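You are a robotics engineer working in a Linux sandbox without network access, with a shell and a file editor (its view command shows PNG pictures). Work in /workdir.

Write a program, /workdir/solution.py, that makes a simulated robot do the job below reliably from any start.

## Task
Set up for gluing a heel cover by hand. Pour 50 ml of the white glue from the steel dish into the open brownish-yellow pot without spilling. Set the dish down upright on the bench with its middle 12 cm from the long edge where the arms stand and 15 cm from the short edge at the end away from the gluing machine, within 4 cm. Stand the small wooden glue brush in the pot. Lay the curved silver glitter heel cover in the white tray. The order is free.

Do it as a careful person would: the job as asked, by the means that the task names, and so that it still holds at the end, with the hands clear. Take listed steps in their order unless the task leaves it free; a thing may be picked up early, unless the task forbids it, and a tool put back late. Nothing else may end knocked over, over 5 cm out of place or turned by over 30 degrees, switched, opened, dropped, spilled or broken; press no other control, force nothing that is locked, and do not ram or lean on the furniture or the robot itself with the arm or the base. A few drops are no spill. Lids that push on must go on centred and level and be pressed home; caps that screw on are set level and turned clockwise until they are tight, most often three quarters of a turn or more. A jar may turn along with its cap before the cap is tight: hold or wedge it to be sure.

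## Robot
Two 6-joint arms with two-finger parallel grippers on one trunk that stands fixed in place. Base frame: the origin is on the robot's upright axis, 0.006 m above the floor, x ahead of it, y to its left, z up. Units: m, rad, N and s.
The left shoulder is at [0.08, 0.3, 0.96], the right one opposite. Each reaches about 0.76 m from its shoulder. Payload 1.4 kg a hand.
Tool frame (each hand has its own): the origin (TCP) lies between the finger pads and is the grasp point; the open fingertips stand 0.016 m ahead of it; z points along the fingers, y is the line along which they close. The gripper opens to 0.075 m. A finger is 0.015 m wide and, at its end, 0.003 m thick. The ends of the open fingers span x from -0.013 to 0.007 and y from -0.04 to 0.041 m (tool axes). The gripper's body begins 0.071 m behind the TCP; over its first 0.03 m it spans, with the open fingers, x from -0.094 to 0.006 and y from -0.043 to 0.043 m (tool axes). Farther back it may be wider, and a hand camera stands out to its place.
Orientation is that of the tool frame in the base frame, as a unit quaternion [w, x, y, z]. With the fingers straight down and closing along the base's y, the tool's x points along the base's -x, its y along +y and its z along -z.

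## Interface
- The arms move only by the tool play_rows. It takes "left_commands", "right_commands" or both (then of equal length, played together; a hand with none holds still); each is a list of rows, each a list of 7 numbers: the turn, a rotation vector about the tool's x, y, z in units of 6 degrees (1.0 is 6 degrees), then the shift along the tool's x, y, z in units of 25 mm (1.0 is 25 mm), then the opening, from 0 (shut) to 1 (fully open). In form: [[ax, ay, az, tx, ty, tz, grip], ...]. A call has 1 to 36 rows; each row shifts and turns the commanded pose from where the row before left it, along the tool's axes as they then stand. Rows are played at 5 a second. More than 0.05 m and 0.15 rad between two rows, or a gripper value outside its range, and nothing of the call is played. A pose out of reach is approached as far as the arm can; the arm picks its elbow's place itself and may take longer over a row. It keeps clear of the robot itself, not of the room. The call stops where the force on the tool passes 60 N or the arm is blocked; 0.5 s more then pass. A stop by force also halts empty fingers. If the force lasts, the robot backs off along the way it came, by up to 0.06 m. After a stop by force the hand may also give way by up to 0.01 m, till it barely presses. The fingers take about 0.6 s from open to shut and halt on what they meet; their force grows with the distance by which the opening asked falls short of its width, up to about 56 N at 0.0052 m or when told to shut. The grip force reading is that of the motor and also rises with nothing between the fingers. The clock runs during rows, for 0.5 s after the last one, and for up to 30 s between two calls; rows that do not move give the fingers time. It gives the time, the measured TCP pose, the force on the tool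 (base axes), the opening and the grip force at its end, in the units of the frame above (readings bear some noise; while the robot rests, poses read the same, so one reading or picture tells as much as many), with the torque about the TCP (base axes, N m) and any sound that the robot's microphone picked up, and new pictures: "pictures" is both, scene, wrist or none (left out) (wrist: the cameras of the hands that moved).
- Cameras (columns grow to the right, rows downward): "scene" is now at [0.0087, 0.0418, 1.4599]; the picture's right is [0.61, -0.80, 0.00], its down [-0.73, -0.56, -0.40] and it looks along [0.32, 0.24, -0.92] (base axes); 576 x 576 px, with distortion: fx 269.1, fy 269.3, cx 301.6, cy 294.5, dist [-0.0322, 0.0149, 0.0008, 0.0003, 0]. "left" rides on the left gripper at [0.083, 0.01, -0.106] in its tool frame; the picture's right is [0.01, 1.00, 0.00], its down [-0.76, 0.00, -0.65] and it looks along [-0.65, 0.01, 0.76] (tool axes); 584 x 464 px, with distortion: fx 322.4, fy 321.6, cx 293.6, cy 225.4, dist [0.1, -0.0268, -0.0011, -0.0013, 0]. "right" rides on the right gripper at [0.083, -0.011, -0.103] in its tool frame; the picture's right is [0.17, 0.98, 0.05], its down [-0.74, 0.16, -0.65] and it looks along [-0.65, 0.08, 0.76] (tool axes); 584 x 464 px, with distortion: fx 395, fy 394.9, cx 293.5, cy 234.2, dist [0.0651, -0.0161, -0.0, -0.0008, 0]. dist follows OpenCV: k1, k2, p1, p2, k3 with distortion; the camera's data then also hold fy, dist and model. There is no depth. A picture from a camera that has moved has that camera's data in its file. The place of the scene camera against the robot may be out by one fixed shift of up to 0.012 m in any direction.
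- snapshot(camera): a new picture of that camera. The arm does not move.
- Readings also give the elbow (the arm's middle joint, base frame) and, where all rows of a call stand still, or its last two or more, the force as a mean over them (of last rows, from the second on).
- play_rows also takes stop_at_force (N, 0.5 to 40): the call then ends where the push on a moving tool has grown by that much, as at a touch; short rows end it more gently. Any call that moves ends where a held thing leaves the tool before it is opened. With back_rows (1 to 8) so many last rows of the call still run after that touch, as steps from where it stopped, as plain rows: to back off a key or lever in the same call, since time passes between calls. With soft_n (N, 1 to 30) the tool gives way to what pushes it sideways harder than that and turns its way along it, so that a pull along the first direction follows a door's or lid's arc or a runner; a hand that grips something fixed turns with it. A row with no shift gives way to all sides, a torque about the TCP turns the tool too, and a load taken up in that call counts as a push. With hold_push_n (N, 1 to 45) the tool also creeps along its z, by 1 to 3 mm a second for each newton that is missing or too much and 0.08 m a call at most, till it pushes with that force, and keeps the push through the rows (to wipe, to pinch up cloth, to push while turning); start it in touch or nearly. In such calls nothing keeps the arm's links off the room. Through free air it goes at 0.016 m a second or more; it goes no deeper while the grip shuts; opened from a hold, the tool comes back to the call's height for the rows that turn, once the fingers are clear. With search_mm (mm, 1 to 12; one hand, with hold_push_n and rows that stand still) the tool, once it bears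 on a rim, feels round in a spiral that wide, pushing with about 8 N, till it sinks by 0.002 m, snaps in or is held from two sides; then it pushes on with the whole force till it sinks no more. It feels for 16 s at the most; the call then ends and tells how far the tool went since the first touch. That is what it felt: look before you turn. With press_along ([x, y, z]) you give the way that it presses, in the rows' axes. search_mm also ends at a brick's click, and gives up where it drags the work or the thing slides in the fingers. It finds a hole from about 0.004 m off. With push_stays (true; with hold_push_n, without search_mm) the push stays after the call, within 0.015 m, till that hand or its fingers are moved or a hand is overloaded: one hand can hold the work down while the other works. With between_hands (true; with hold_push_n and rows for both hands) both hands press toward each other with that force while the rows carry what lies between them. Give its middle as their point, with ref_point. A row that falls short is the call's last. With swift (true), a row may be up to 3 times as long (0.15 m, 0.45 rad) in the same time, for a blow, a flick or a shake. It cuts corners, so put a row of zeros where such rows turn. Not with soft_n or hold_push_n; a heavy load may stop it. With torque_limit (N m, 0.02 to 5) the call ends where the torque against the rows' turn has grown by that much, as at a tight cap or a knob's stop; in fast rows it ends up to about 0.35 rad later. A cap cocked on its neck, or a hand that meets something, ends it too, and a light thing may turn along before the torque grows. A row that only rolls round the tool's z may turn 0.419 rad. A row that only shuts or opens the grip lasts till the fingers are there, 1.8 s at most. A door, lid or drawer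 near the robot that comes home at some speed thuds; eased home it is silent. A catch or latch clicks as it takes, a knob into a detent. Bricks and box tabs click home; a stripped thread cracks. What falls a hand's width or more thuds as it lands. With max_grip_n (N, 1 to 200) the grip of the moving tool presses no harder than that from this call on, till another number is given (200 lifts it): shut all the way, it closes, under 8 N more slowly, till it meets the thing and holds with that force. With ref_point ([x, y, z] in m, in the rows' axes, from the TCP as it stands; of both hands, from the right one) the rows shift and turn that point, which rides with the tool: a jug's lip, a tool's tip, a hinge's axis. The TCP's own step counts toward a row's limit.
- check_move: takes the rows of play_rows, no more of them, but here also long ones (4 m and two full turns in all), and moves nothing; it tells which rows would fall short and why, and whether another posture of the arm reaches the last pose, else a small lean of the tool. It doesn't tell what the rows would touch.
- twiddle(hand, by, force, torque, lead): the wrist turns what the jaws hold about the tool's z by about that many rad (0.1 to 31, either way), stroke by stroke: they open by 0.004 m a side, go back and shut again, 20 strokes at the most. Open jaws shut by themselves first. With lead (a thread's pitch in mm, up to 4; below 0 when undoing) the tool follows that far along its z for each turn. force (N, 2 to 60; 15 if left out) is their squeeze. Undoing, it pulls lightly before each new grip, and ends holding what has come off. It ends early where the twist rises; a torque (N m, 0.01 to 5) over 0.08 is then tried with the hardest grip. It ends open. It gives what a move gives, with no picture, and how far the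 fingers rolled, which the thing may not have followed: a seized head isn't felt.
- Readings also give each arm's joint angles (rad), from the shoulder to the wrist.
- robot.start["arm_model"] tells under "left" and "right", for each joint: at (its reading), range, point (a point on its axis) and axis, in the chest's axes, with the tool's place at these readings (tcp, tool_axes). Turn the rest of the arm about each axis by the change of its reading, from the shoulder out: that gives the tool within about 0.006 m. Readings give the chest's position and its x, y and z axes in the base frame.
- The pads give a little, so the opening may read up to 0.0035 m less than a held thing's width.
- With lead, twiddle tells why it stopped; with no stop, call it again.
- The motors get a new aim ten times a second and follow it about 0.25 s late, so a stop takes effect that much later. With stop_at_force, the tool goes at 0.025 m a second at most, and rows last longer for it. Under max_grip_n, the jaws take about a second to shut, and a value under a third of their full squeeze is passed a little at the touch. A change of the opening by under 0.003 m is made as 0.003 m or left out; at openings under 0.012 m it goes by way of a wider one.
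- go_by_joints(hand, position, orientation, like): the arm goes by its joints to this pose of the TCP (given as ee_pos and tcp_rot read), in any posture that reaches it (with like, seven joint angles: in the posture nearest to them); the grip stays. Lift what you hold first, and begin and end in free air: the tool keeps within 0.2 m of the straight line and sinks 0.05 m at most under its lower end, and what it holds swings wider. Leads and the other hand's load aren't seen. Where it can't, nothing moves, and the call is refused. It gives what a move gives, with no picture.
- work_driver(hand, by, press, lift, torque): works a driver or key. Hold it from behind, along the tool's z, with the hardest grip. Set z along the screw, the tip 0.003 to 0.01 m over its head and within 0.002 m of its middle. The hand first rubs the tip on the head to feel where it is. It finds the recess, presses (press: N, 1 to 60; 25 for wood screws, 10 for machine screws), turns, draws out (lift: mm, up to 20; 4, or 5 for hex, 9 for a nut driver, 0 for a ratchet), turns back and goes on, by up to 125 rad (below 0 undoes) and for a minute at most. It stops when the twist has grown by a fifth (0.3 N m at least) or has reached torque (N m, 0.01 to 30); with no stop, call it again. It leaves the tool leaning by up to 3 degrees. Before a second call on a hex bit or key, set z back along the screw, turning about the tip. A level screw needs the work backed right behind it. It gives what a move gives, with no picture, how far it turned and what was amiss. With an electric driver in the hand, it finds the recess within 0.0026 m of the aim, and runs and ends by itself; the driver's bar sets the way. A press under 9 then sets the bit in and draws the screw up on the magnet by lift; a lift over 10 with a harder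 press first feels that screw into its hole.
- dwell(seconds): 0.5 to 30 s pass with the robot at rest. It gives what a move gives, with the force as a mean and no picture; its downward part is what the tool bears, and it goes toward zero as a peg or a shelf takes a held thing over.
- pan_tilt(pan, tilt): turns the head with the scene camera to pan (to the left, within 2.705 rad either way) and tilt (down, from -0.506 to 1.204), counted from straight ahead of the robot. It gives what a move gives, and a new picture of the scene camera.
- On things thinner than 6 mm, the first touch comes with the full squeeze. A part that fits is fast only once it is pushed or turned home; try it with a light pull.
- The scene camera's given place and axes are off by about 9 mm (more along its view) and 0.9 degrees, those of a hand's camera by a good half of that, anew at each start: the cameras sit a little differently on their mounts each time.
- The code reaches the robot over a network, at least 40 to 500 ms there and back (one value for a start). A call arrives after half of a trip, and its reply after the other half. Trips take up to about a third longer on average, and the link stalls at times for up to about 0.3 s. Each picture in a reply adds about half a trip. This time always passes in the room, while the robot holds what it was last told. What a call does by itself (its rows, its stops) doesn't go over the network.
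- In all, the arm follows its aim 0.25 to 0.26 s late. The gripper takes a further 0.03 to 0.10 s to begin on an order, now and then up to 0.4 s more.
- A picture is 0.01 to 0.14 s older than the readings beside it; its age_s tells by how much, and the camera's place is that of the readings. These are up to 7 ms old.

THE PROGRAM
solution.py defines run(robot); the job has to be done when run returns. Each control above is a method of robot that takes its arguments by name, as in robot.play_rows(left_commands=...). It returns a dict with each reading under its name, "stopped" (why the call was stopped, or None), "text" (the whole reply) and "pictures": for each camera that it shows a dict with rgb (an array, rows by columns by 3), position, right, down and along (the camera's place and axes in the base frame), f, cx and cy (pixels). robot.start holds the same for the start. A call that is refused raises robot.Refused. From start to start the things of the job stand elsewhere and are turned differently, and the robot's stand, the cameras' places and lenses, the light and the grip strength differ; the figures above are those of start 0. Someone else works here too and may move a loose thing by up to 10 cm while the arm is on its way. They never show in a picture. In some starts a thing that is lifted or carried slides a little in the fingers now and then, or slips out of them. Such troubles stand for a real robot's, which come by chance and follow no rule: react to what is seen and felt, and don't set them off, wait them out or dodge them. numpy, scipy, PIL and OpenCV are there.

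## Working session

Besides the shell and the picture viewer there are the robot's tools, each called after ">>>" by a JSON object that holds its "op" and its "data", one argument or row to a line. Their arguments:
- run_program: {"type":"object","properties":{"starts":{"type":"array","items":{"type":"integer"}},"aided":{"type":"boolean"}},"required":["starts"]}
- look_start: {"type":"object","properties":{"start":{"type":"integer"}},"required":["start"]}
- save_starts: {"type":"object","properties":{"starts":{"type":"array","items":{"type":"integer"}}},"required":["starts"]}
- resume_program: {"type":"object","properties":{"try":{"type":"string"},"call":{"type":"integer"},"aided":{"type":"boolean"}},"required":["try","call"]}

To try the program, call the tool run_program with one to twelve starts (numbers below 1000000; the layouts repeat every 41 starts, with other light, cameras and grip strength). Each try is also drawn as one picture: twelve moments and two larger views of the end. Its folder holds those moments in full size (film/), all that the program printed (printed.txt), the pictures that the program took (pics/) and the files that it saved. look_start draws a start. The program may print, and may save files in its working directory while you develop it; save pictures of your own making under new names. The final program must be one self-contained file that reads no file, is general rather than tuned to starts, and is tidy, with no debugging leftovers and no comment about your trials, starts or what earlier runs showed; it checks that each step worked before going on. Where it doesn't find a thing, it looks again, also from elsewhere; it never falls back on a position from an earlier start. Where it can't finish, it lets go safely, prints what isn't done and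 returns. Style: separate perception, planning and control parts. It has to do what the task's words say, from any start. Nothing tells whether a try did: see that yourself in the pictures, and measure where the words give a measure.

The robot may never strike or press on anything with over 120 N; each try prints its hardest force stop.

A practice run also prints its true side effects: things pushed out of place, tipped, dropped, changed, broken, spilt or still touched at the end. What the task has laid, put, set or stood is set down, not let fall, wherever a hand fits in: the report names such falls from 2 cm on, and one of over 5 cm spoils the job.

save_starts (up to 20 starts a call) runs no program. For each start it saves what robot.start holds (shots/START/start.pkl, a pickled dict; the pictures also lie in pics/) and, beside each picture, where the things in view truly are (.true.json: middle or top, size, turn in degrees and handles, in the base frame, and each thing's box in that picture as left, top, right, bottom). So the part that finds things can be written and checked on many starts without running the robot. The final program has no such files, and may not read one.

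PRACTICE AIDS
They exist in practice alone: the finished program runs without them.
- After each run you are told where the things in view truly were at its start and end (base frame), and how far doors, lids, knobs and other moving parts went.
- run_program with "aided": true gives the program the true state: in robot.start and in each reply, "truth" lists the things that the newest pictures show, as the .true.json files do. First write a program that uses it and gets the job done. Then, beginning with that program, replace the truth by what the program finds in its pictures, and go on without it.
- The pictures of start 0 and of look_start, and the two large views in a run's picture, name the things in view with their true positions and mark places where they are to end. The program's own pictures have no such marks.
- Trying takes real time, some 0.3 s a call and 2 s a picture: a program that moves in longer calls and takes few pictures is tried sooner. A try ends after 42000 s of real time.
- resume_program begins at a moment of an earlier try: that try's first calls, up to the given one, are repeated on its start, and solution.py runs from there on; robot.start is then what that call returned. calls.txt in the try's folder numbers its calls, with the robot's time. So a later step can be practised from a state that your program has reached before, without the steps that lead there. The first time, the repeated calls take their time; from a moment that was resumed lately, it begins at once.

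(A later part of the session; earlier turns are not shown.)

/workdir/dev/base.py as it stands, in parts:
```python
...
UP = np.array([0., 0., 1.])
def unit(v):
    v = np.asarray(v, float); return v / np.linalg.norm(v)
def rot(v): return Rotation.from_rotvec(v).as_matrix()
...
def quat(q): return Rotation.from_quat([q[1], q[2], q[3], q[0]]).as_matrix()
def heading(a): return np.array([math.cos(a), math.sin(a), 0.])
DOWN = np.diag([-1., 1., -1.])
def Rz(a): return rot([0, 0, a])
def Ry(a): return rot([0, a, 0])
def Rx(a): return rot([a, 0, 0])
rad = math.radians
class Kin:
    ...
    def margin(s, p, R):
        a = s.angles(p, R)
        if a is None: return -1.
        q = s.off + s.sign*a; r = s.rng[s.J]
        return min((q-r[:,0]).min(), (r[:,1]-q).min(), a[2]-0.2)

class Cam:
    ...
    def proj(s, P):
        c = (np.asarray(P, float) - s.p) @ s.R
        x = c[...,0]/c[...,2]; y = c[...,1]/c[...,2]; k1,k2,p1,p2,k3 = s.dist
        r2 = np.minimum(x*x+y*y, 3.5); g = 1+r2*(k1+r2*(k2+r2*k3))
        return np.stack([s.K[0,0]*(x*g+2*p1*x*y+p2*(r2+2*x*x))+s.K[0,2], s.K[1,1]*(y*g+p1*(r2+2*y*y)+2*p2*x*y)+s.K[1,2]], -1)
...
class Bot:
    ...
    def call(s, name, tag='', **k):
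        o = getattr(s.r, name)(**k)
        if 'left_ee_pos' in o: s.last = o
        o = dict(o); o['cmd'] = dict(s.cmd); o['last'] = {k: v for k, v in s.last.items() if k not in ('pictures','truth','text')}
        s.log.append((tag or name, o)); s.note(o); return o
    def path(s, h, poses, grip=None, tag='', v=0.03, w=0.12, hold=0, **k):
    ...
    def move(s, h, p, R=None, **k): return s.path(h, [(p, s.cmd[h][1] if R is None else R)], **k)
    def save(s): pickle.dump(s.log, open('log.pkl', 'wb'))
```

View /workdir/runs/003_start28/film.png

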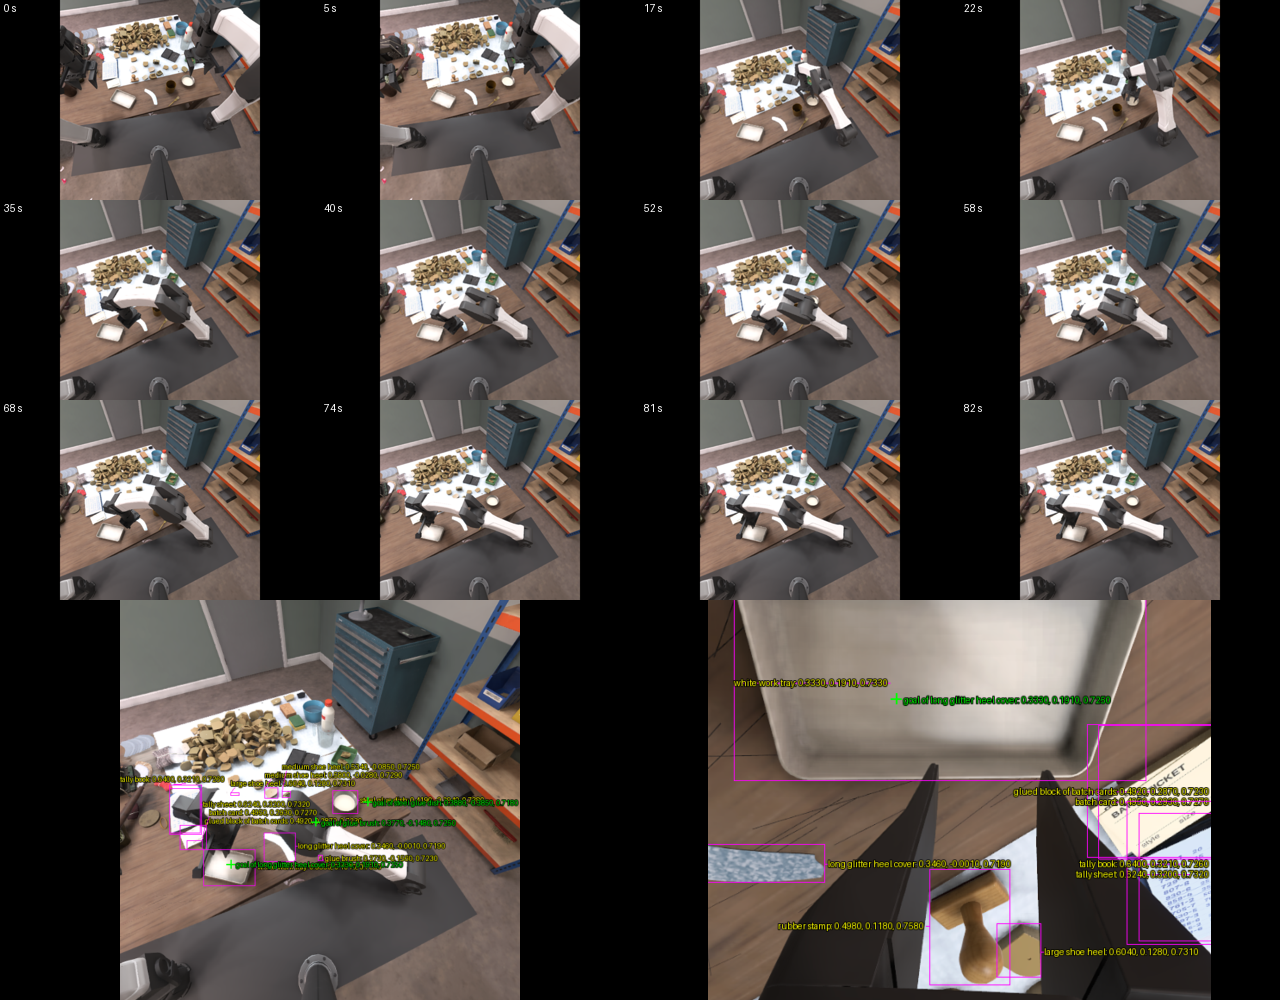

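```bash
cd /workdir/dev; cat > mont.py <<'E'
import sys,cv2,numpy as np,glob
def mont(ims,out,cols=3,scale=1.0,labels=None):
    H=max(i.shape[0] for i in ims);W=max(i.shape[1] for i in ims)
    r=[]
    for k,i in enumerate(ims):
        c=np.zeros((H,W,3),np.uint8);c[:i.shape[0],:i.shape[1]]=i
        c=cv2.resize(c,None,fx=scale,fy=scale,interpolation=cv2.INTER_AREA if scale<1 else cv2.INTER_CUBIC)
        if labels: cv2.putText(c,labels[k],(3,14),0,0.5,(0,255,255),1)
        r.append(c)
    while len(r)%cols: r.append(r[0]*0)
    cv2.imwrite(out,np.vstack([np.hstack(r[i:i+cols]) for i in range(0,len(r),cols)]))
if __name__=='__main__':
    fs=sys.argv[3:]
    mont([cv2.imread(f) for f in fs],'/workdir/tmp/a.png',int(sys.argv[1]),float(sys.argv[2]),[f.split('/')[-1] for f in fs])
E
cd ../runs/003_start28; python3 -c "
import pickle
L=pickle.load(open('log.pkl','rb'))
for i,(t,o) in enumerate(L):
    x=[l for l in o['text'].split('\n') if not l.startswith(('left_','right_','chest','head','clock','right joints','left joints'))]
    if x: print(i,t,x)
print(L[6][1].keys())
"; head -12 calls.txt | cut -c1-200; cd pics; python3 ../../../dev/mont.py 3 0.9 0{09,10,12,13,15,16,19,45,49}_right.png
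```

```text
4 play_rows ['left hand out of reach, approached as far as the arm can: row 3 (row 3: joint 4 at its end (1 is at the shoulder); short by 0.01 m and 0.035 rad)']
6 play_rows ['right hand out of reach, approached as far as the arm can: row 12 (row 12: joint 4 at its end (1 is at the shoulder); short by 0.017 m and 0.052 rad)']
32 touch ["stopped in row 6 (right hand): the force on the tool changed by as much as was asked; the commanded pose now lies on the row's line, as far along as the tool got"]
dict_keys(['stopped', 'text', 'clock', 'left_ee_pos', 'left_tcp_rot', 'left_ft_force', 'left_moment', 'left_grip_width', 'left_finger_force', 'left_joint angles', 'left_elbow', 'right_ee_pos', 'right_tcp_rot', 'right_ft_force', 'right_moment', 'right_grip_width', 'right_finger_force', 'right_joint angles', 'right_elbow', 'right hand out of reach, approached as far as the arm can', "right joints allow a turn about the tool's z of", 'chest position', 'chest axes', 'head pan, tilt', 'truth', 'pictures', 'cmd', 'last'])
1 1.1 s play_rows
2 2.4 s play_rows
3 3.6 s play_rows
4 5.3 s play_rows
5 6.3 s play_rows
6 9.6 s play_rows
7 11.1 s pan_tilt
8 14.9 s play_rows
9 17.4 s play_rows
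10 19.6 s play_rows
11 22.5 s play_rows
12 25.5 s play_rows
```

View /workdir/tmp/a.png

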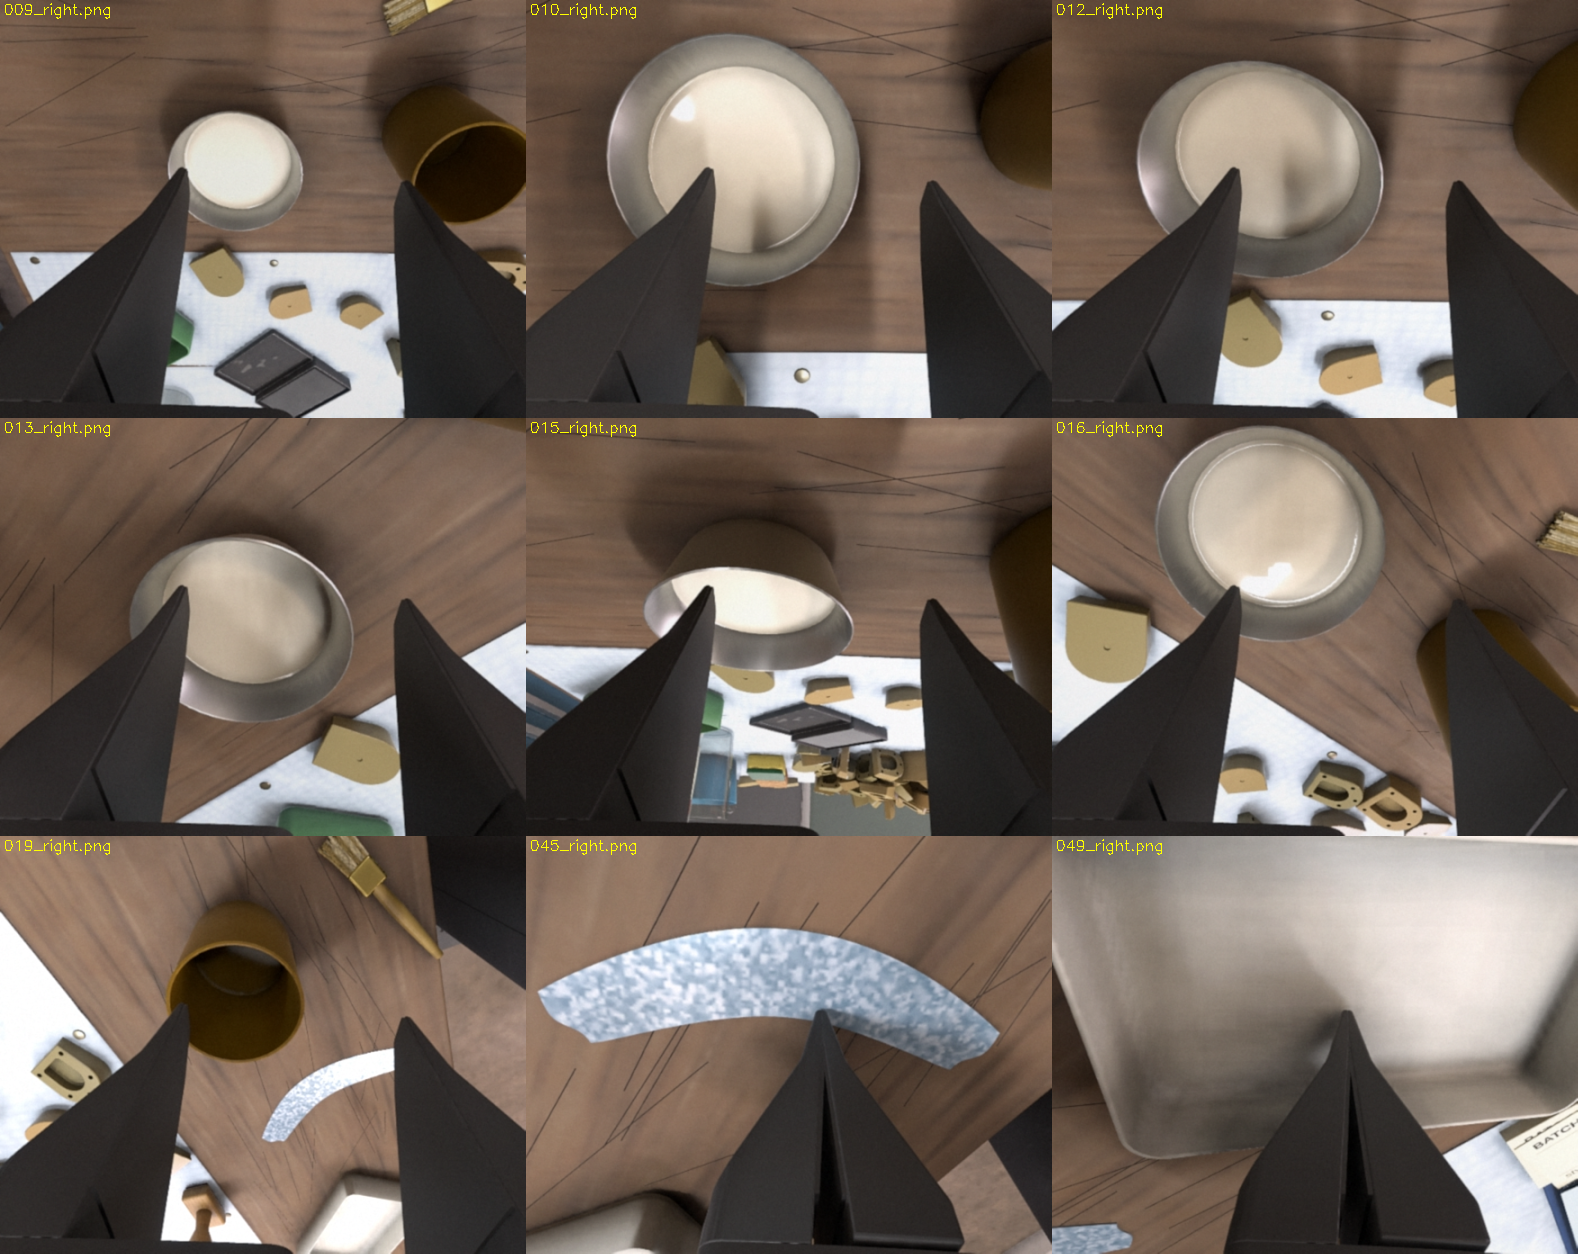

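```bash
cd /workdir/dev; cat > ba.py <<'E'
# offline bundle adjustment on the bench plane
from base import *
import sys, itertools, copy
from mont import mont
L=pickle.load(open(sys.argv[1]+'/log.pkl','rb'))
T={x['name']:x for x in L[0][1]['truth']['things']} if isinstance(L[0][1]['truth'],dict) else {x['name']:x for x in L[0][1]['truth']}
zb=T['bench back strip']['top'][2]; bc=np.array(T['bench back strip']['top']); u=-heading(rad(T['bench back strip']['yaw'])); v=np.cross(UP,u); Ls,Ws=T['bench back strip']['size']
V=[]
for t,o in L:
    if 'right' in o.get('pictures',{}):
        c=Cam(o['pictures']['right']); l=o.get('last',o); c.tp=np.array(l['right_ee_pos']); c.tR=quat(l['right_tcp_rot']); c.q=l['right_joint angles']; V.append(c)
ims=[]
a=np.linspace(0,2*np.pi,60); ring=np.c_[np.cos(a),np.sin(a),0*a]
for c in V[:9]:
    im=c.rgb[...,::-1].copy()
    for n in ['steel glue dish','yellow glue pot']:
        t=T[n]; P=np.r_[t['centre'][:2],t['foot_top_z'][1]]+ring*t['size'][1]/2
        for x,y in c.proj(P): cv2.circle(im,(int(x),int(y)),1,(0,255,0),-1)
    for w in (-Ws/2,Ws/2):
        P=bc+v*w+np.linspace(-Ls/2,Ls/2,100)[:,None]*u
        P=P[(P-c.p)@c.R[:,2]>0.05]
        for x,y in c.proj(P): cv2.circle(im,(int(x),int(y)),1,(0,0,255),-1)
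    for s in (-1,1):
        x,y=c.proj(c.tp+c.tR@[0,s*.0375,.016]); cv2.circle(im,(int(x),int(y)),2,(255,0,255),-1)
    ims.append(im)
mont(ims,'../tmp/a.png',3,0.7)
E
python3 ba.py ../runs/003_start28
```

```text
(no output)
```

View /workdir/tmp/a.png

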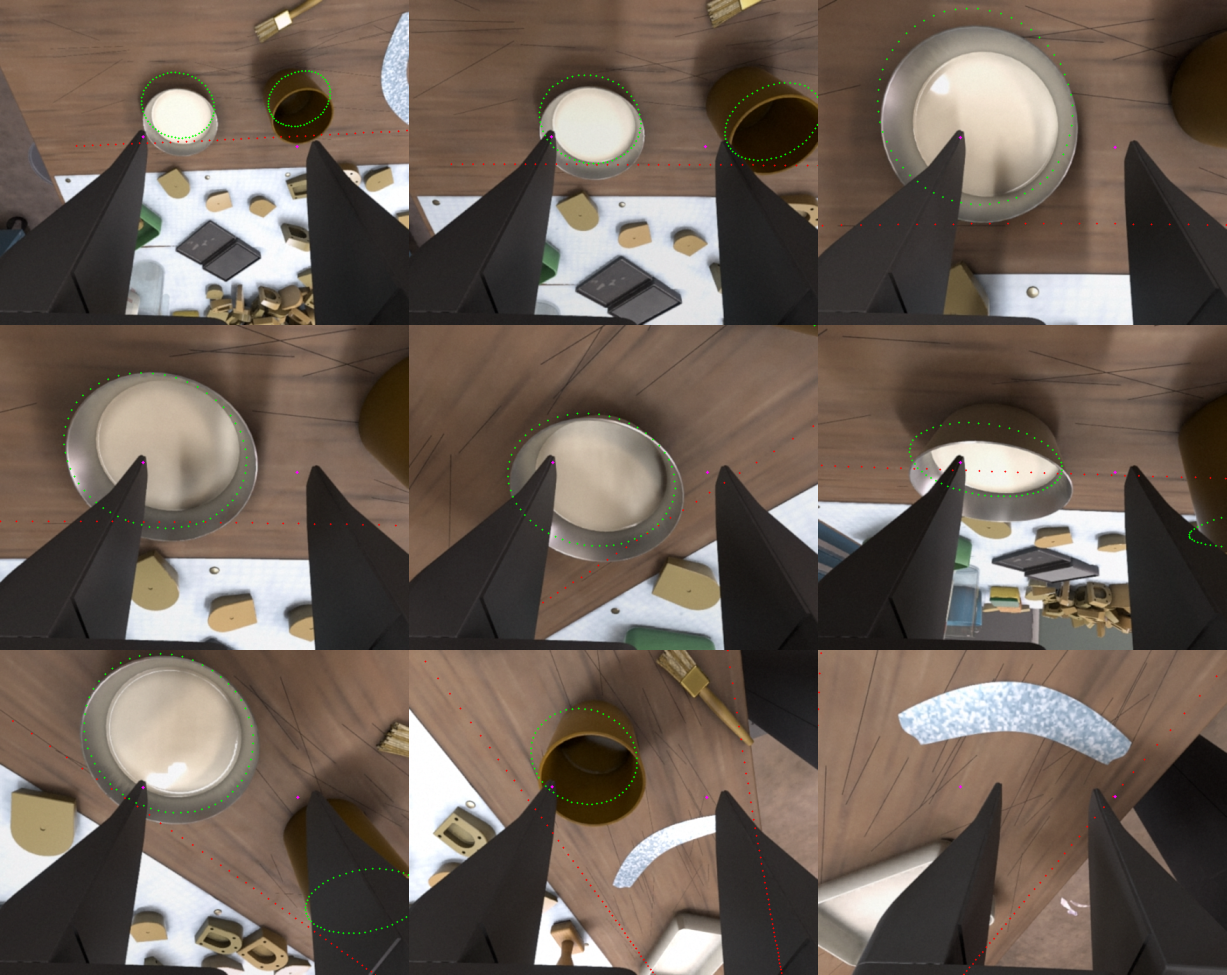

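```bash
cd /workdir/dev; cat > geo.py <<'E'
from base import *
import sys
from mont import mont
L=pickle.load(open('../runs/003_start28/log.pkl','rb'))
V=[Cam(o['pictures']['right']) for t,o in L if t=='dish']
C0=np.array([0.419,-0.294,0.758]); R0=0.049
def circle(c,n,r,d,a):
    e1=unit(np.cross([0,1,0],n)); e2=np.cross(n,e1)
    return c-n*d+r*(np.cos(a)[:,None]*e1+np.sin(a)[:,None]*e2)
def sample(im,px): return cv2.remap(im,px[...,0].astype(np.float32),px[...,1].astype(np.float32),cv2.INTER_LINEAR,borderMode=cv2.BORDER_REPLICATE)
A=np.linspace(0,2*np.pi,120,endpoint=False)
def edges(c,px,w):
    t=np.roll(px,-1,0)-np.roll(px,1,0); n=np.c_[t[:,1],-t[:,0]]; n/=np.linalg.norm(n,axis=1)[:,None]
    s=np.arange(-w,w+.01,.25); P=px[:,None]+s[None,:,None]*n[:,None]
    g=np.linalg.norm(sample(c.lab,P+n[:,None])-sample(c.lab,P-n[:,None]),axis=2)
    k=g.argmax(1); ok=(sample(c.lab,P)[...,0].min(1)>27)&(g.max(1)>2)&(k>0)&(k<len(s)-1)
    return px+s[k][:,None]*n,n,ok
# rough hand marks: rim left,right,top,bottom in the 0.9 montage
marks=[(168,303,111,229),(607-526,860-526,34,287),(1137-1052,1384-1052,60,277),(130,353,534-418,722-418),(644-526,853-526,567-418,669-418),(1156-1052,1385-1052,426-418,640-418)]
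X=[]
def nrm(x): return rot([x[3],x[4],0])@UP
for c,m in zip(V,marks):
    c.lab=cv2.cvtColor(c.rgb.astype(np.float32)/255,cv2.COLOR_RGB2Lab)
    def f(x):
        p=c.proj(circle(C0+x[:3],nrm(x),R0,0,A)); return np.r_[np.array([p[:,0].min(),p[:,0].max(),p[:,1].min(),p[:,1].max()])-np.array(m)/.9,x[3:]*10]
    X.append(least_squares(f,np.zeros(5)).x)
g=np.array([0.0425,0.021,0.04,0.04])
for it,w in enumerate([6,6,4,3,3,2,2]):
    obs=[]
    for i,c in enumerate(V):
        for j,(r,d) in enumerate([(R0,0),g[:2],g[2:]]):
            if j==2 and i!=4: continue
            P=circle(C0+X[i][:3],nrm(X[i]),r,d,A); e,n,ok=edges(c,c.proj(P),w)
            if j:
                N=nrm(X[i]); cc=C0+X[i][:3]; D=P-c.p; Q=c.p+D*(((cc-c.p)@N)/(D@N))[:,None]; rr=np.linalg.norm(Q-cc,axis=1)
                ok&=(rr<R0-.003) if j==1 else ((P-cc)@unit((c.p-cc)*[1,1,0])>.012)
            obs.append((i,j,e[ok],n[ok],A[ok]))
    def f(z):
        g=z[:4];X=z[4:].reshape(-1,5);out=[]
        for i,j,e,n,a in obs:
            r,d=[(R0,0),g[:2],g[2:]][j]
            out.append(((V[i].proj(circle(C0+X[i][:3],nrm(X[i]),r,d,a))-e)*n).sum(1))
        return np.concatenate(out)
    s=least_squares(f,np.r_[g,np.ravel(X)],loss='soft_l1',f_scale=.4,x_scale=.01); g=s.x[:4];X=s.x[4:].reshape(-1,5)
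    print(g,np.median(abs(s.fun)))
ims=[]
for c,x,(t,o) in zip(V,X,[l for l in L if l[0]=='dish']):
    print((x[:3]*1000).round(1),np.degrees(x[3:]).round(1),o['right_joint angles'])
    im=cv2.resize(c.rgb[...,::-1],None,fx=2,fy=2,interpolation=cv2.INTER_CUBIC)
    for r,d in [(R0,0),g[:2],g[2:]]:
        for p in c.proj(circle(C0+x[:3],nrm(x),r,d,A[::2])): cv2.circle(im,tuple((p*2+.5).round().astype(int)),1,(0,255,0),-1)
    ims.append(im[0:660,150:800])
mont(ims,'../tmp/a.png',3,.7)
E
python3 geo.py
```

```text
[0.0415 0.0212 0.1121 0.4823] 0.3211246990401396
[0.0411 0.0206 0.1109 0.4438] 0.38413564968477676
[0.0412 0.0207 0.1133 0.4798] 0.3952644644753965
[0.0413 0.0207 0.1115 0.4652] 0.37848383665064983
[0.0413 0.0208 0.1131 0.4682] 0.3847881782271004
[0.0414 0.021  0.113  0.4573] 0.3166981420292462
[0.0414 0.021  0.1131 0.4704] 0.32604827681444354
[ 4.8  3.4 16. ] [-1.8 -4.8] [0.11, 0.278, 0.0, 1.815, 1.045, 1.569, 0.059]
[6.7 3.2 3.4] [-1.3 -4.6] [0.096, 1.162, 0.0, 0.942, 1.415, 1.564, 0.04]
[-2.3  4.6  8.1] [-1.1 -5.3] [0.106, 0.658, 0.0, 1.728, 0.764, 1.571, 0.047]
[2.  2.6 8.6] [-2.2 -4.9] [0.035, 0.627, 0.0, 1.78, 0.74, 1.576, 0.77]
[-4.3  5.  18.3] [-0.1 -4.8] [0.131, 0.175, 0.0, 2.501, -0.021, 1.62, 0.075]
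[-2.   1.4  9.5] [-0.6 -4.1] [0.159, 0.524, 0.0, 1.833, 0.771, 1.569, -0.686]
```

View /workdir/tmp/a.png

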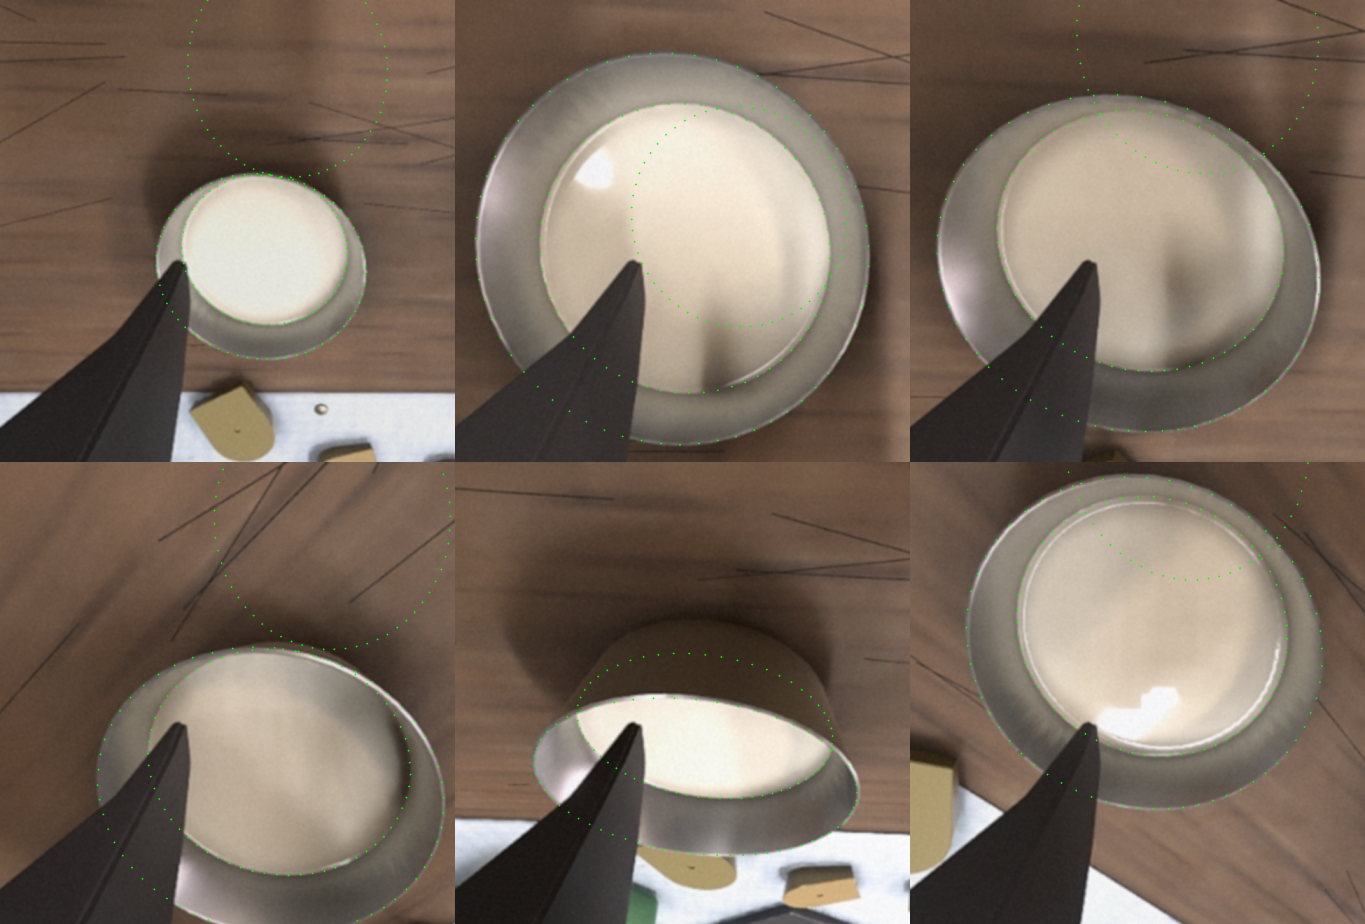

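```bash
cd /workdir/dev && cat > e2.py <<'E'
E = rot(np.radians([-1.2, -4.7, 0])); OFF = np.array([0., 0.002, 0.004])
def run(robot):
    b = Bot(robot)
    try: go(b)
    finally: b.save()
def watch_pose(b, h, target):
    c = Cam(b.r.start['pictures'][h]); p0 = np.array(b.r.start[h+'_ee_pos']); R0 = quat(b.r.start[h+'_tcp_rot'])
    tc = R0.T @ (c.p - p0); Rc = R0.T @ c.R; rng = np.random.default_rng(0); best = (-9, None)
    for i in range(20000):
        R = Rz(rng.uniform(-3, 1)) @ rot([*rng.uniform(-.8, .8, 2), 0]) @ DOWN
        d = R @ Rc @ unit([rng.uniform(-.45, .45), rng.uniform(-.35, -.2), 1])
        p = target - d*rng.uniform(.24, .3) - R @ tc
        if max((p + R @ k)[1]*-1 for k in np.array([[0,0,.016],[.11,0,-.11],[-.094,0,-.08],[-.044,0,-.24]])) > -target[1]-0.06 or p[2] < target[2]+.05: continue
        if -d[2] > best[0] and b.kin[h].margin(p, R) > .12: best = (-d[2], p, R)
    print(best); return best[1:]
def go(b):
    h = 'right'; T = b.T
    cv = T['long glitter heel cover']
    oc = np.array(cv['own_corners']); c = np.array(cv['centre']); L = unit(oc[1]-oc[2])
    n = unit((oc[0]+oc[3]-oc[1]-oc[2]))
    a = math.atan2(L[1], L[0]) - math.pi/2
    a = (a - 0.7 + math.pi/2) % math.pi - math.pi/2 + 0.7
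    R = E @ Rz(a) @ DOWN; g = c + n*0.006 + OFF
    b.move(h, g + [0,0,.2], R, grip=0.5)
    b.move(h, g + [0,0,.04], R, hold=2, pictures='wrist', tag='cover')
    b.move(h, g + [0,0,.006], R, v=0.005, hold=2, pictures='wrist', tag='cover')
    for gr in (.35, .2, 0): b.path(h, [], hold=2, grip=gr, tag='pinch', pictures='wrist')
    b.move(h, g+[0,0,.05], v=0.01, pictures='wrist')
    b.move(h, g+[0,0,.12], pictures='both')
    print(T['long glitter heel cover'])
    b.move(h, g+[0,0,.025], v=0.01, pictures='wrist')
    b.path(h, [], hold=4, grip=0.5, pictures='wrist')
    b.move(h, g+[0,0,.2], pictures='both')
    print(T['long glitter heel cover'])
    d = T['steel glue dish']; D = np.r_[d['centre'][:2], d['foot_top_z'][1]]; r = d['size'][1]/2
    t = T['yellow glue pot']; P = np.r_[t['centre'][:2], t['foot_top_z'][1]]
    u = unit((P-D)*[1,1,0]); Rg = Rz(math.atan2(u[1], u[0])-math.pi/2) @ Rx(rad(17)) @ Ry(-rad(10)) @ DOWN
    pg = D - u*(r-.0005) - Rg[:,2]*0.002
    b.move(h, pg+OFF+[0,0,.16], E @ Rg, grip=0.35)
    b.move(h, pg+OFF-Rg[:,2]*.04, E @ Rg, hold=2, pictures='wrist', tag='pre')
    b.move(h, pg+OFF, E @ Rg, v=0.008, hold=2, pictures='wrist', tag='at')
    b.path(h, [], hold=3, grip=0, tag='shut', pictures='wrist')
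    b.move(h, pg+OFF+[0,0,.12], v=0.008, hold=2, pictures='wrist', tag='lift')
    print(T['steel glue dish'])
    b.move('left', *watch_pose(b, 'left', P), grip=0, hold=2, pictures='wrist', tag='watch')
    lip0 = D + u*r; ax = np.cross(UP, u)
    def pose(th, hgt):
        Q = rot(ax*rad(th)); lip = P - u*0.012 + UP*hgt
        return lip + Q @ (pg-lip0) + OFF, E @ Q @ Rg
    b.path(h, [pose(0, .06)], v=0.008, hold=2, pictures='wrist', tag='over')
    for th in (15, 20, 23, 26, 29, 32, 35, 38):
        o = b.path(h, [pose(th, .035)], v=0.004, w=0.02, pictures='wrist', tag=f'pour{th}')
        b.call('snapshot', f'L{th}', camera='left')
        b.call('dwell', seconds=4)
        b.call('snapshot', f'L{th}b', camera='left')
        o = b.call('dwell', seconds=15)
        b.call('snapshot', f'L{th}c', camera='left')
        print(T['steel glue dish'], T['yellow glue pot'], o.get('right_mean force'))
    b.path(h, [pose(15, .035), pose(0, .06)], v=0.008, w=.05, hold=2, pictures='wrist', tag='back')
    b.move(h, pg+OFF+[0,0,.11], v=0.008)
    b.move(h, pg+OFF-[0,0,.004], v=0.006, hold=2, pictures='wrist', tag='down')
    b.path(h, [], hold=3, grip=0.35, tag='open')
    b.move(h, pg+OFF-Rg[:,2]*.05, v=0.008, hold=2, pictures='wrist', tag='after')
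    b.call('snapshot', 'Lend', camera='left')
E
cat base.py e2.py > ../solution.py
```

```text
(no output)
```

>>> {"op": "run_program", "data": {
  "starts": [28],
  "aided": true
}}

```text
start 28: the program ran to its end; ended at 262 s after 72 calls; force stops 0; side effects: none; picture: runs/004_start28/film.png
truly, at the start (base frame, m): steel glue dish middle [0.419, -0.294, 0.738], turned 2.0 degrees; yellow glue pot middle [0.377, -0.148, 0.76], turned 111.0 degrees; bench back strip top [0.334, 0.156, 0.718], turned 97.0 degrees; glue brush middle [0.273, -0.156, 0.723], turned -55.0 degrees; long glitter heel cover middle [0.343, 0.001, 0.719], its own corners [[0.382, -0.002, 0.719], [0.392, 0.052, 0.719], [0.272, -0.011, 0.719], [0.323, -0.033, 0.719]], 100% lying open; white work tray middle [0.343, 0.21, 0.733], turned 58.0 degrees; batch card middle [0.495, 0.293, 0.727], turned 106.0 degrees; glued block of batch cards middle [0.492, 0.287, 0.723], turned 99.0 degrees; medium shoe heel middle [0.544, -0.302, 0.729], turned 37.0 degrees; rubber stamp middle [0.498, 0.118, 0.758], turned 92.0 degrees; small shoe heel middle [0.579, -0.228, 0.728], turned -71.0 degrees; medium shoe heel middle [0.534, -0.085, 0.725], turned 118.0 degrees; small shoe heel middle [0.584, -0.151, 0.728], turned -123.0 degrees; large shoe heel middle [0.511, -0.029, 0.726], turned 100.0 degrees; tally sheet middle [0.624, 0.32, 0.732], its own corners [[0.714, 0.263, 0.731], [0.708, 0.387, 0.731], [0.534, 0.378, 0.732], [0.54, 0.254, 0.731]], 100% lying open; wooden mallet middle [0.604, 0.554, 0.77], turned 158.0 degrees
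truly, at the end (base frame, m): steel glue dish middle [0.425, -0.284, 0.738], turned -9.0 degrees; yellow glue pot middle [0.374, -0.145, 0.76], turned 109.0 degrees; bench back strip top [0.334, 0.156, 0.718], turned 97.0 degrees; glue brush middle [0.273, -0.156, 0.723], turned -55.0 degrees; long glitter heel cover middle [0.34, -0.003, 0.719], its own corners [[0.376, 0.009, 0.719], [0.366, 0.063, 0.719], [0.278, -0.04, 0.719], [0.333, -0.041, 0.719]], 100% lying open; white work tray middle [0.343, 0.21, 0.733], turned 58.0 degrees; medium shoe heel middle [0.544, -0.302, 0.729], turned 37.0 degrees; small shoe heel middle [0.579, -0.228, 0.728], turned -71.0 degrees; scorched heel middle [0.628, -0.38, 0.732], turned 35.0 degrees; large shoe heel middle [0.511, -0.029, 0.726], turned 100.0 degrees; medium shoe heel middle [0.534, -0.085, 0.725], turned 118.0 degrees; green scrap tray middle [0.647, -0.399, 0.737], turned 135.0 degrees; small shoe heel middle [0.51, 0.032, 0.728], turned -59.0 degrees; scorched heel middle [0.666, -0.418, 0.732], turned -135.0 degrees; small shoe heel middle [0.584, -0.151, 0.728], turned -123.0 degrees; medium shoe heel middle [0.58, -0.028, 0.729], turned -78.0 degrees
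0.07, 0.083], 'yaw': 112.0, 'tilt': 16, 'foot_top_z': [0.717, 0.817]} [-0.61, -1.31, -0.55]
pour29     t=149.7 pos [ 0.4009 -0.2403  0.8853] err mm [-2.5 -1.1 -3.9] deg [0.1 0.7 0.1] F [2.3, 0.0, -1.4] g 0.0019 57.4 
{'name': 'steel glue dish', 'centre': [0.397, -0.218, 0.829], 'size': [0.101, 0.098, 0.04], 'yaw': -5.0, 'tilt': 30, 'foot_top_z': [0.779, 0.88]} {'name': 'yellow glue pot', 'centre': [0.381, -0.163, 0.768], 'size': [0.072, 0.07, 0.083], 'yaw': 112.0, 'tilt': 20, 'foot_top_z': [0.716, 0.821]} [0.39, -0.73, -1.75]
pour32     t=173.6 pos [ 0.3992 -0.2388  0.8876] err mm [-3.5 -2.2 -6. ] deg [0.1 0.9 0.1] F [-4.0, -2.7, -2.3] g 0.0019 57.0 
{'name': 'steel glue dish', 'centre': [0.396, -0.219, 0.831], 'size': [0.101, 0.098, 0.04], 'yaw': -4.0, 'tilt': 33, 'foot_top_z': [0.778, 0.883]} {'name': 'yellow glue pot', 'centre': [0.38, -0.163, 0.768], 'size': [0.072, 0.07, 0.083], 'yaw': 112.0, 'tilt': 20, 'foot_top_z': [0.716, 0.821]} [-1.18, -1.07, -2.3]
pour35     t=197.4 pos [ 0.3992 -0.2342  0.8949] err mm [-2.7 -0.4 -2.9] deg [ 0.5  0.6 -0. ] F [-0.8, -1.0, -1.7] g 0.0018 56.9 
{'name': 'steel glue dish', 'centre': [0.397, -0.218, 0.837], 'size': [0.101, 0.098, 0.04], 'yaw': -3.0, 'tilt': 36, 'foot_top_z': [0.782, 0.892]} {'name': 'yellow glue pot', 'centre': [0.375, -0.149, 0.76], 'size': [0.072, 0.07, 0.083], 'yaw': 109.0, 'tilt': 0, 'foot_top_z': [0.718, 0.801]} [0.19, -0.76, -1.38]
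pour38     t=221.2 pos [ 0.3976 -0.2315  0.8991] err mm [-3.4 -0.7 -2.8] deg [0.6 0.7 0.1] F [0.0, -1.1, -1.9] g 0.0018 57.3 
{'name': 'steel glue dish', 'centre': [0.397, -0.219, 0.841], 'size': [0.101, 0.098, 0.04], 'yaw': -2.0, 'tilt': 39, 'foot_top_z': [0.784, 0.897]} {'name': 'yellow glue pot', 'centre': [0.375, -0.149, 0.76], 'size': [0.072, 0.07, 0.083], 'yaw': 109.0, 'tilt': 0, 'foot_top_z': [0.718, 0.801]} [-2.04, -1.84, -1.51]
back       t=247.9 pos [ 0.4055 -0.2527  0.8667] err mm [-1.6 -0.8 -0.2] deg [-0.8 -0.4 -0.1] F [-4.4, 0.7, -0.2] g 0.0018 57.5 
           t=251.4 pos [ 0.4325 -0.3407  0.8722] err mm [ 0.3 -1.4 -1.7] deg [-0.9 -0.2  0. ] F [-8.1, 3.0, -2.1] g 0.0018 57.2 
down       t=256.5 pos [ 0.4344 -0.342   0.7691] err mm [ 2.2 -2.7  9.2] deg [-0.8 -0.4  0.1] F [-1.0, -0.5, 4.6] g 0.0018 56.7 
open       t=258.3 pos [ 0.4351 -0.3412  0.7688] err mm [ 2.9 -1.9  8.9] deg [-0.4 -0.8  0.2] F [-1.6, 0.4, 2.9] g 0.0259 0.1 
after      t=260.9 pos [ 0.4242 -0.3541  0.8032] err mm [-3.7  1.4 -7.8] deg [-0.2  1.2 -0.2] F [1.2, 1.0, -2.9] g 0.0259 0.2
```

```bash
cd /workdir/runs/004_start28; cut -c1-140 printed.txt | head -24; cat > ../../dev/show.py <<'E'
import sys,pickle,re
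from mont import mont
L=pickle.load(open(sys.argv[1]+'/log.pkl','rb'))
ims=[];lab=[]
for i,(t,o) in enumerate(L):
    for c,p in (o.get('pictures') or {}).items():
        s=f'{i}:{t}:{c}'
        if re.search(sys.argv[2],s): ims.append(p['rgb'][...,::-1]);lab.append(s)
print(lab)
mont(ims,sys.argv[5] if len(sys.argv)>5 else '/workdir/tmp/a.png',int(sys.argv[3]),float(sys.argv[4]),lab)
E
python3 ../../dev/show.py . '^([2-9]|1[01]):.*right' 5 .5;  python3 ../../dev/show.py . ':(pre|at|shut|over|pour15|pour26|pour38|back|after|L20c|L26c|L29c|L32c|L35c|L38|L38c|Lend):' 4 .65 /workdir/tmp/b.png
```

```text
           t=4.3 pos [ 0.3456 -0.004   0.9251] err mm [-0.2 -1.7  2.1] deg [ 0.4  0.4 -0.4] F [-4.0, -6.3, -1.0] g 0.038 0.1 
cover      t=6.8 pos [0.3479 0.0025 0.7697] err mm [2.1 4.8 6.7] deg [ 1.  -0.1 -0.1] F [-0.3, -0.6, 1.1] g 0.038 0.0 
cover      t=9.6 pos [0.3463 0.0012 0.7377] err mm [0.5 3.5 8.7] deg [ 0.9 -0.2 -0.1] F [-2.1, -1.9, 3.4] g 0.038 0.0 
pinch      t=11.7 pos [0.3481 0.0004 0.7374] err mm [2.3 2.7 8.4] deg [ 0.7 -0.6 -0.2] F [0.3, 0.7, 3.0] g 0.0238 0.4 
pinch      t=13.3 pos [0.3481 0.0008 0.7374] err mm [2.3 3.1 8.4] deg [ 0.6 -0.8 -0.1] F [-1.6, -2.4, 3.0] g 0.0135 0.6 
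pinch      t=15.1 pos [0.3487 0.0006 0.7374] err mm [2.9 2.9 8.4] deg [ 0.6 -0.8 -0.2] F [0.0, -1.2, 3.2] g 0.0 44.2 
           t=17.1 pos [ 0.3438 -0.0061  0.7654] err mm [-2.  -3.8 -7.6] deg [-1.   0.4 -0.1] F [-0.2, -0.2, -2.4] g 0.0 43.6 
           t=18.7 pos [ 0.3445 -0.0051  0.8341] err mm [-1.3 -2.8 -8.9] deg [-1.2  0.4  0. ] F [-0.5, -1.3, -3.3] g 0.0 43.7 
{'name': 'long glitter heel cover', 'centre': [0.34, -0.003, 0.719], 'corners': [[0.278, -0.052, 0.719], [0.284, -0.061, 0.719], [0.388, 0.0
           t=21.9 pos [0.3489 0.0004 0.7542] err mm [3.1 2.7 6.2] deg [ 0.2 -0.6 -0.2] F [-2.3, -2.1, 3.5] g 0.0 43.8 
           t=23.9 pos [0.3485 0.0003 0.7526] err mm [2.7 2.6 4.6] deg [ 0.5 -0.6 -0.2] F [0.1, 0.2, 1.3] g 0.038 0.0 
           t=26.1 pos [ 0.3457 -0.005   0.9185] err mm [-0.1 -2.7 -4.5] deg [-1.   0.4 -0.1] F [-3.0, -3.3, -3.0] g 0.038 0.1 
{'name': 'long glitter heel cover', 'centre': [0.34, -0.003, 0.719], 'corners': [[0.278, -0.052, 0.719], [0.284, -0.061, 0.719], [0.388, 0.0
           t=30.5 pos [ 0.4326 -0.342   0.9261] err mm [ 0.4 -2.7  2.2] deg [-0.5 -0.3  0.5] F [-5.2, 1.7, -1.2] g 0.026 0.2 
pre        t=32.7 pos [ 0.4299 -0.3535  0.807 ] err mm [ 1.2 -1.3  5.4] deg [-0.6 -0.5 -0.1] F [-0.9, 1.8, 2.0] g 0.026 0.1 
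at         t=35.1 pos [ 0.4351 -0.3453  0.7701] err mm [ 2.9 -6.   6.2] deg [-0.4 -0.7  0.1] F [-0.6, -0.8, 1.5] g 0.026 0.1 
shut       t=36.9 pos [ 0.4352 -0.3447  0.7698] err mm [ 3.  -5.4  5.9] deg [-0.2 -0.8  0.1] F [-0.2, -0.5, 2.0] g 0.0019 57.0 
lift       t=41.3 pos [ 0.4291 -0.3403  0.8751] err mm [-3.1 -1.  -8.8] deg [-0.1  1.2  0.1] F [0.0, 0.5, -3.5] g 0.0019 56.8 
{'name': 'steel glue dish', 'centre': [0.42, -0.284, 0.843], 'size': [0.101, 0.098, 0.04], 'yaw': -9.0, 'tilt': 1, 'foot_top_z': [0.821, 0.8
(np.float64(0.9577096155375321), array([ 0.419 , -0.0733,  0.9398]), array([[-0.4933, -0.8471, -0.1976],
       [-0.6554,  0.5113, -0.5559],
       [ 0.572 , -0.1447, -0.8074]]))
watch      t=46.2 pos [ 0.4182 -0.0708  0.9425] err mm [-0.8  2.5  2.7] deg [ 0.5 -0.7 -0.2] F [-6.3, 2.9, -1.1] g 0.0 40.5 
over       t=50.0 pos [ 0.4052 -0.2545  0.8604] err mm [-1.9 -2.6 -6.5] deg [-0.4  1.   0.2] F [4.8, -1.3, -2.2] g 0.0019 57.1 
['2:cover:right', '3:cover:right', '4:pinch:right', '5:pinch:right', '6:pinch:right', '7:play_rows:right', '8:play_rows:right', '9:play_rows:right', '10:play_rows:right', '11:play_rows:right']
['13:pre:right', '14:at:right', '15:shut:right', '18:over:right', '19:pour15:right', '30:L20c:left', '37:pour26:right', '42:L26c:left', '48:L29c:left', '54:L32c:left', '60:L35c:left', '61:pour38:right', '62:L38:left', '66:L38c:left', '67:back:right', '71:after:right', '72:Lend:left']
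```

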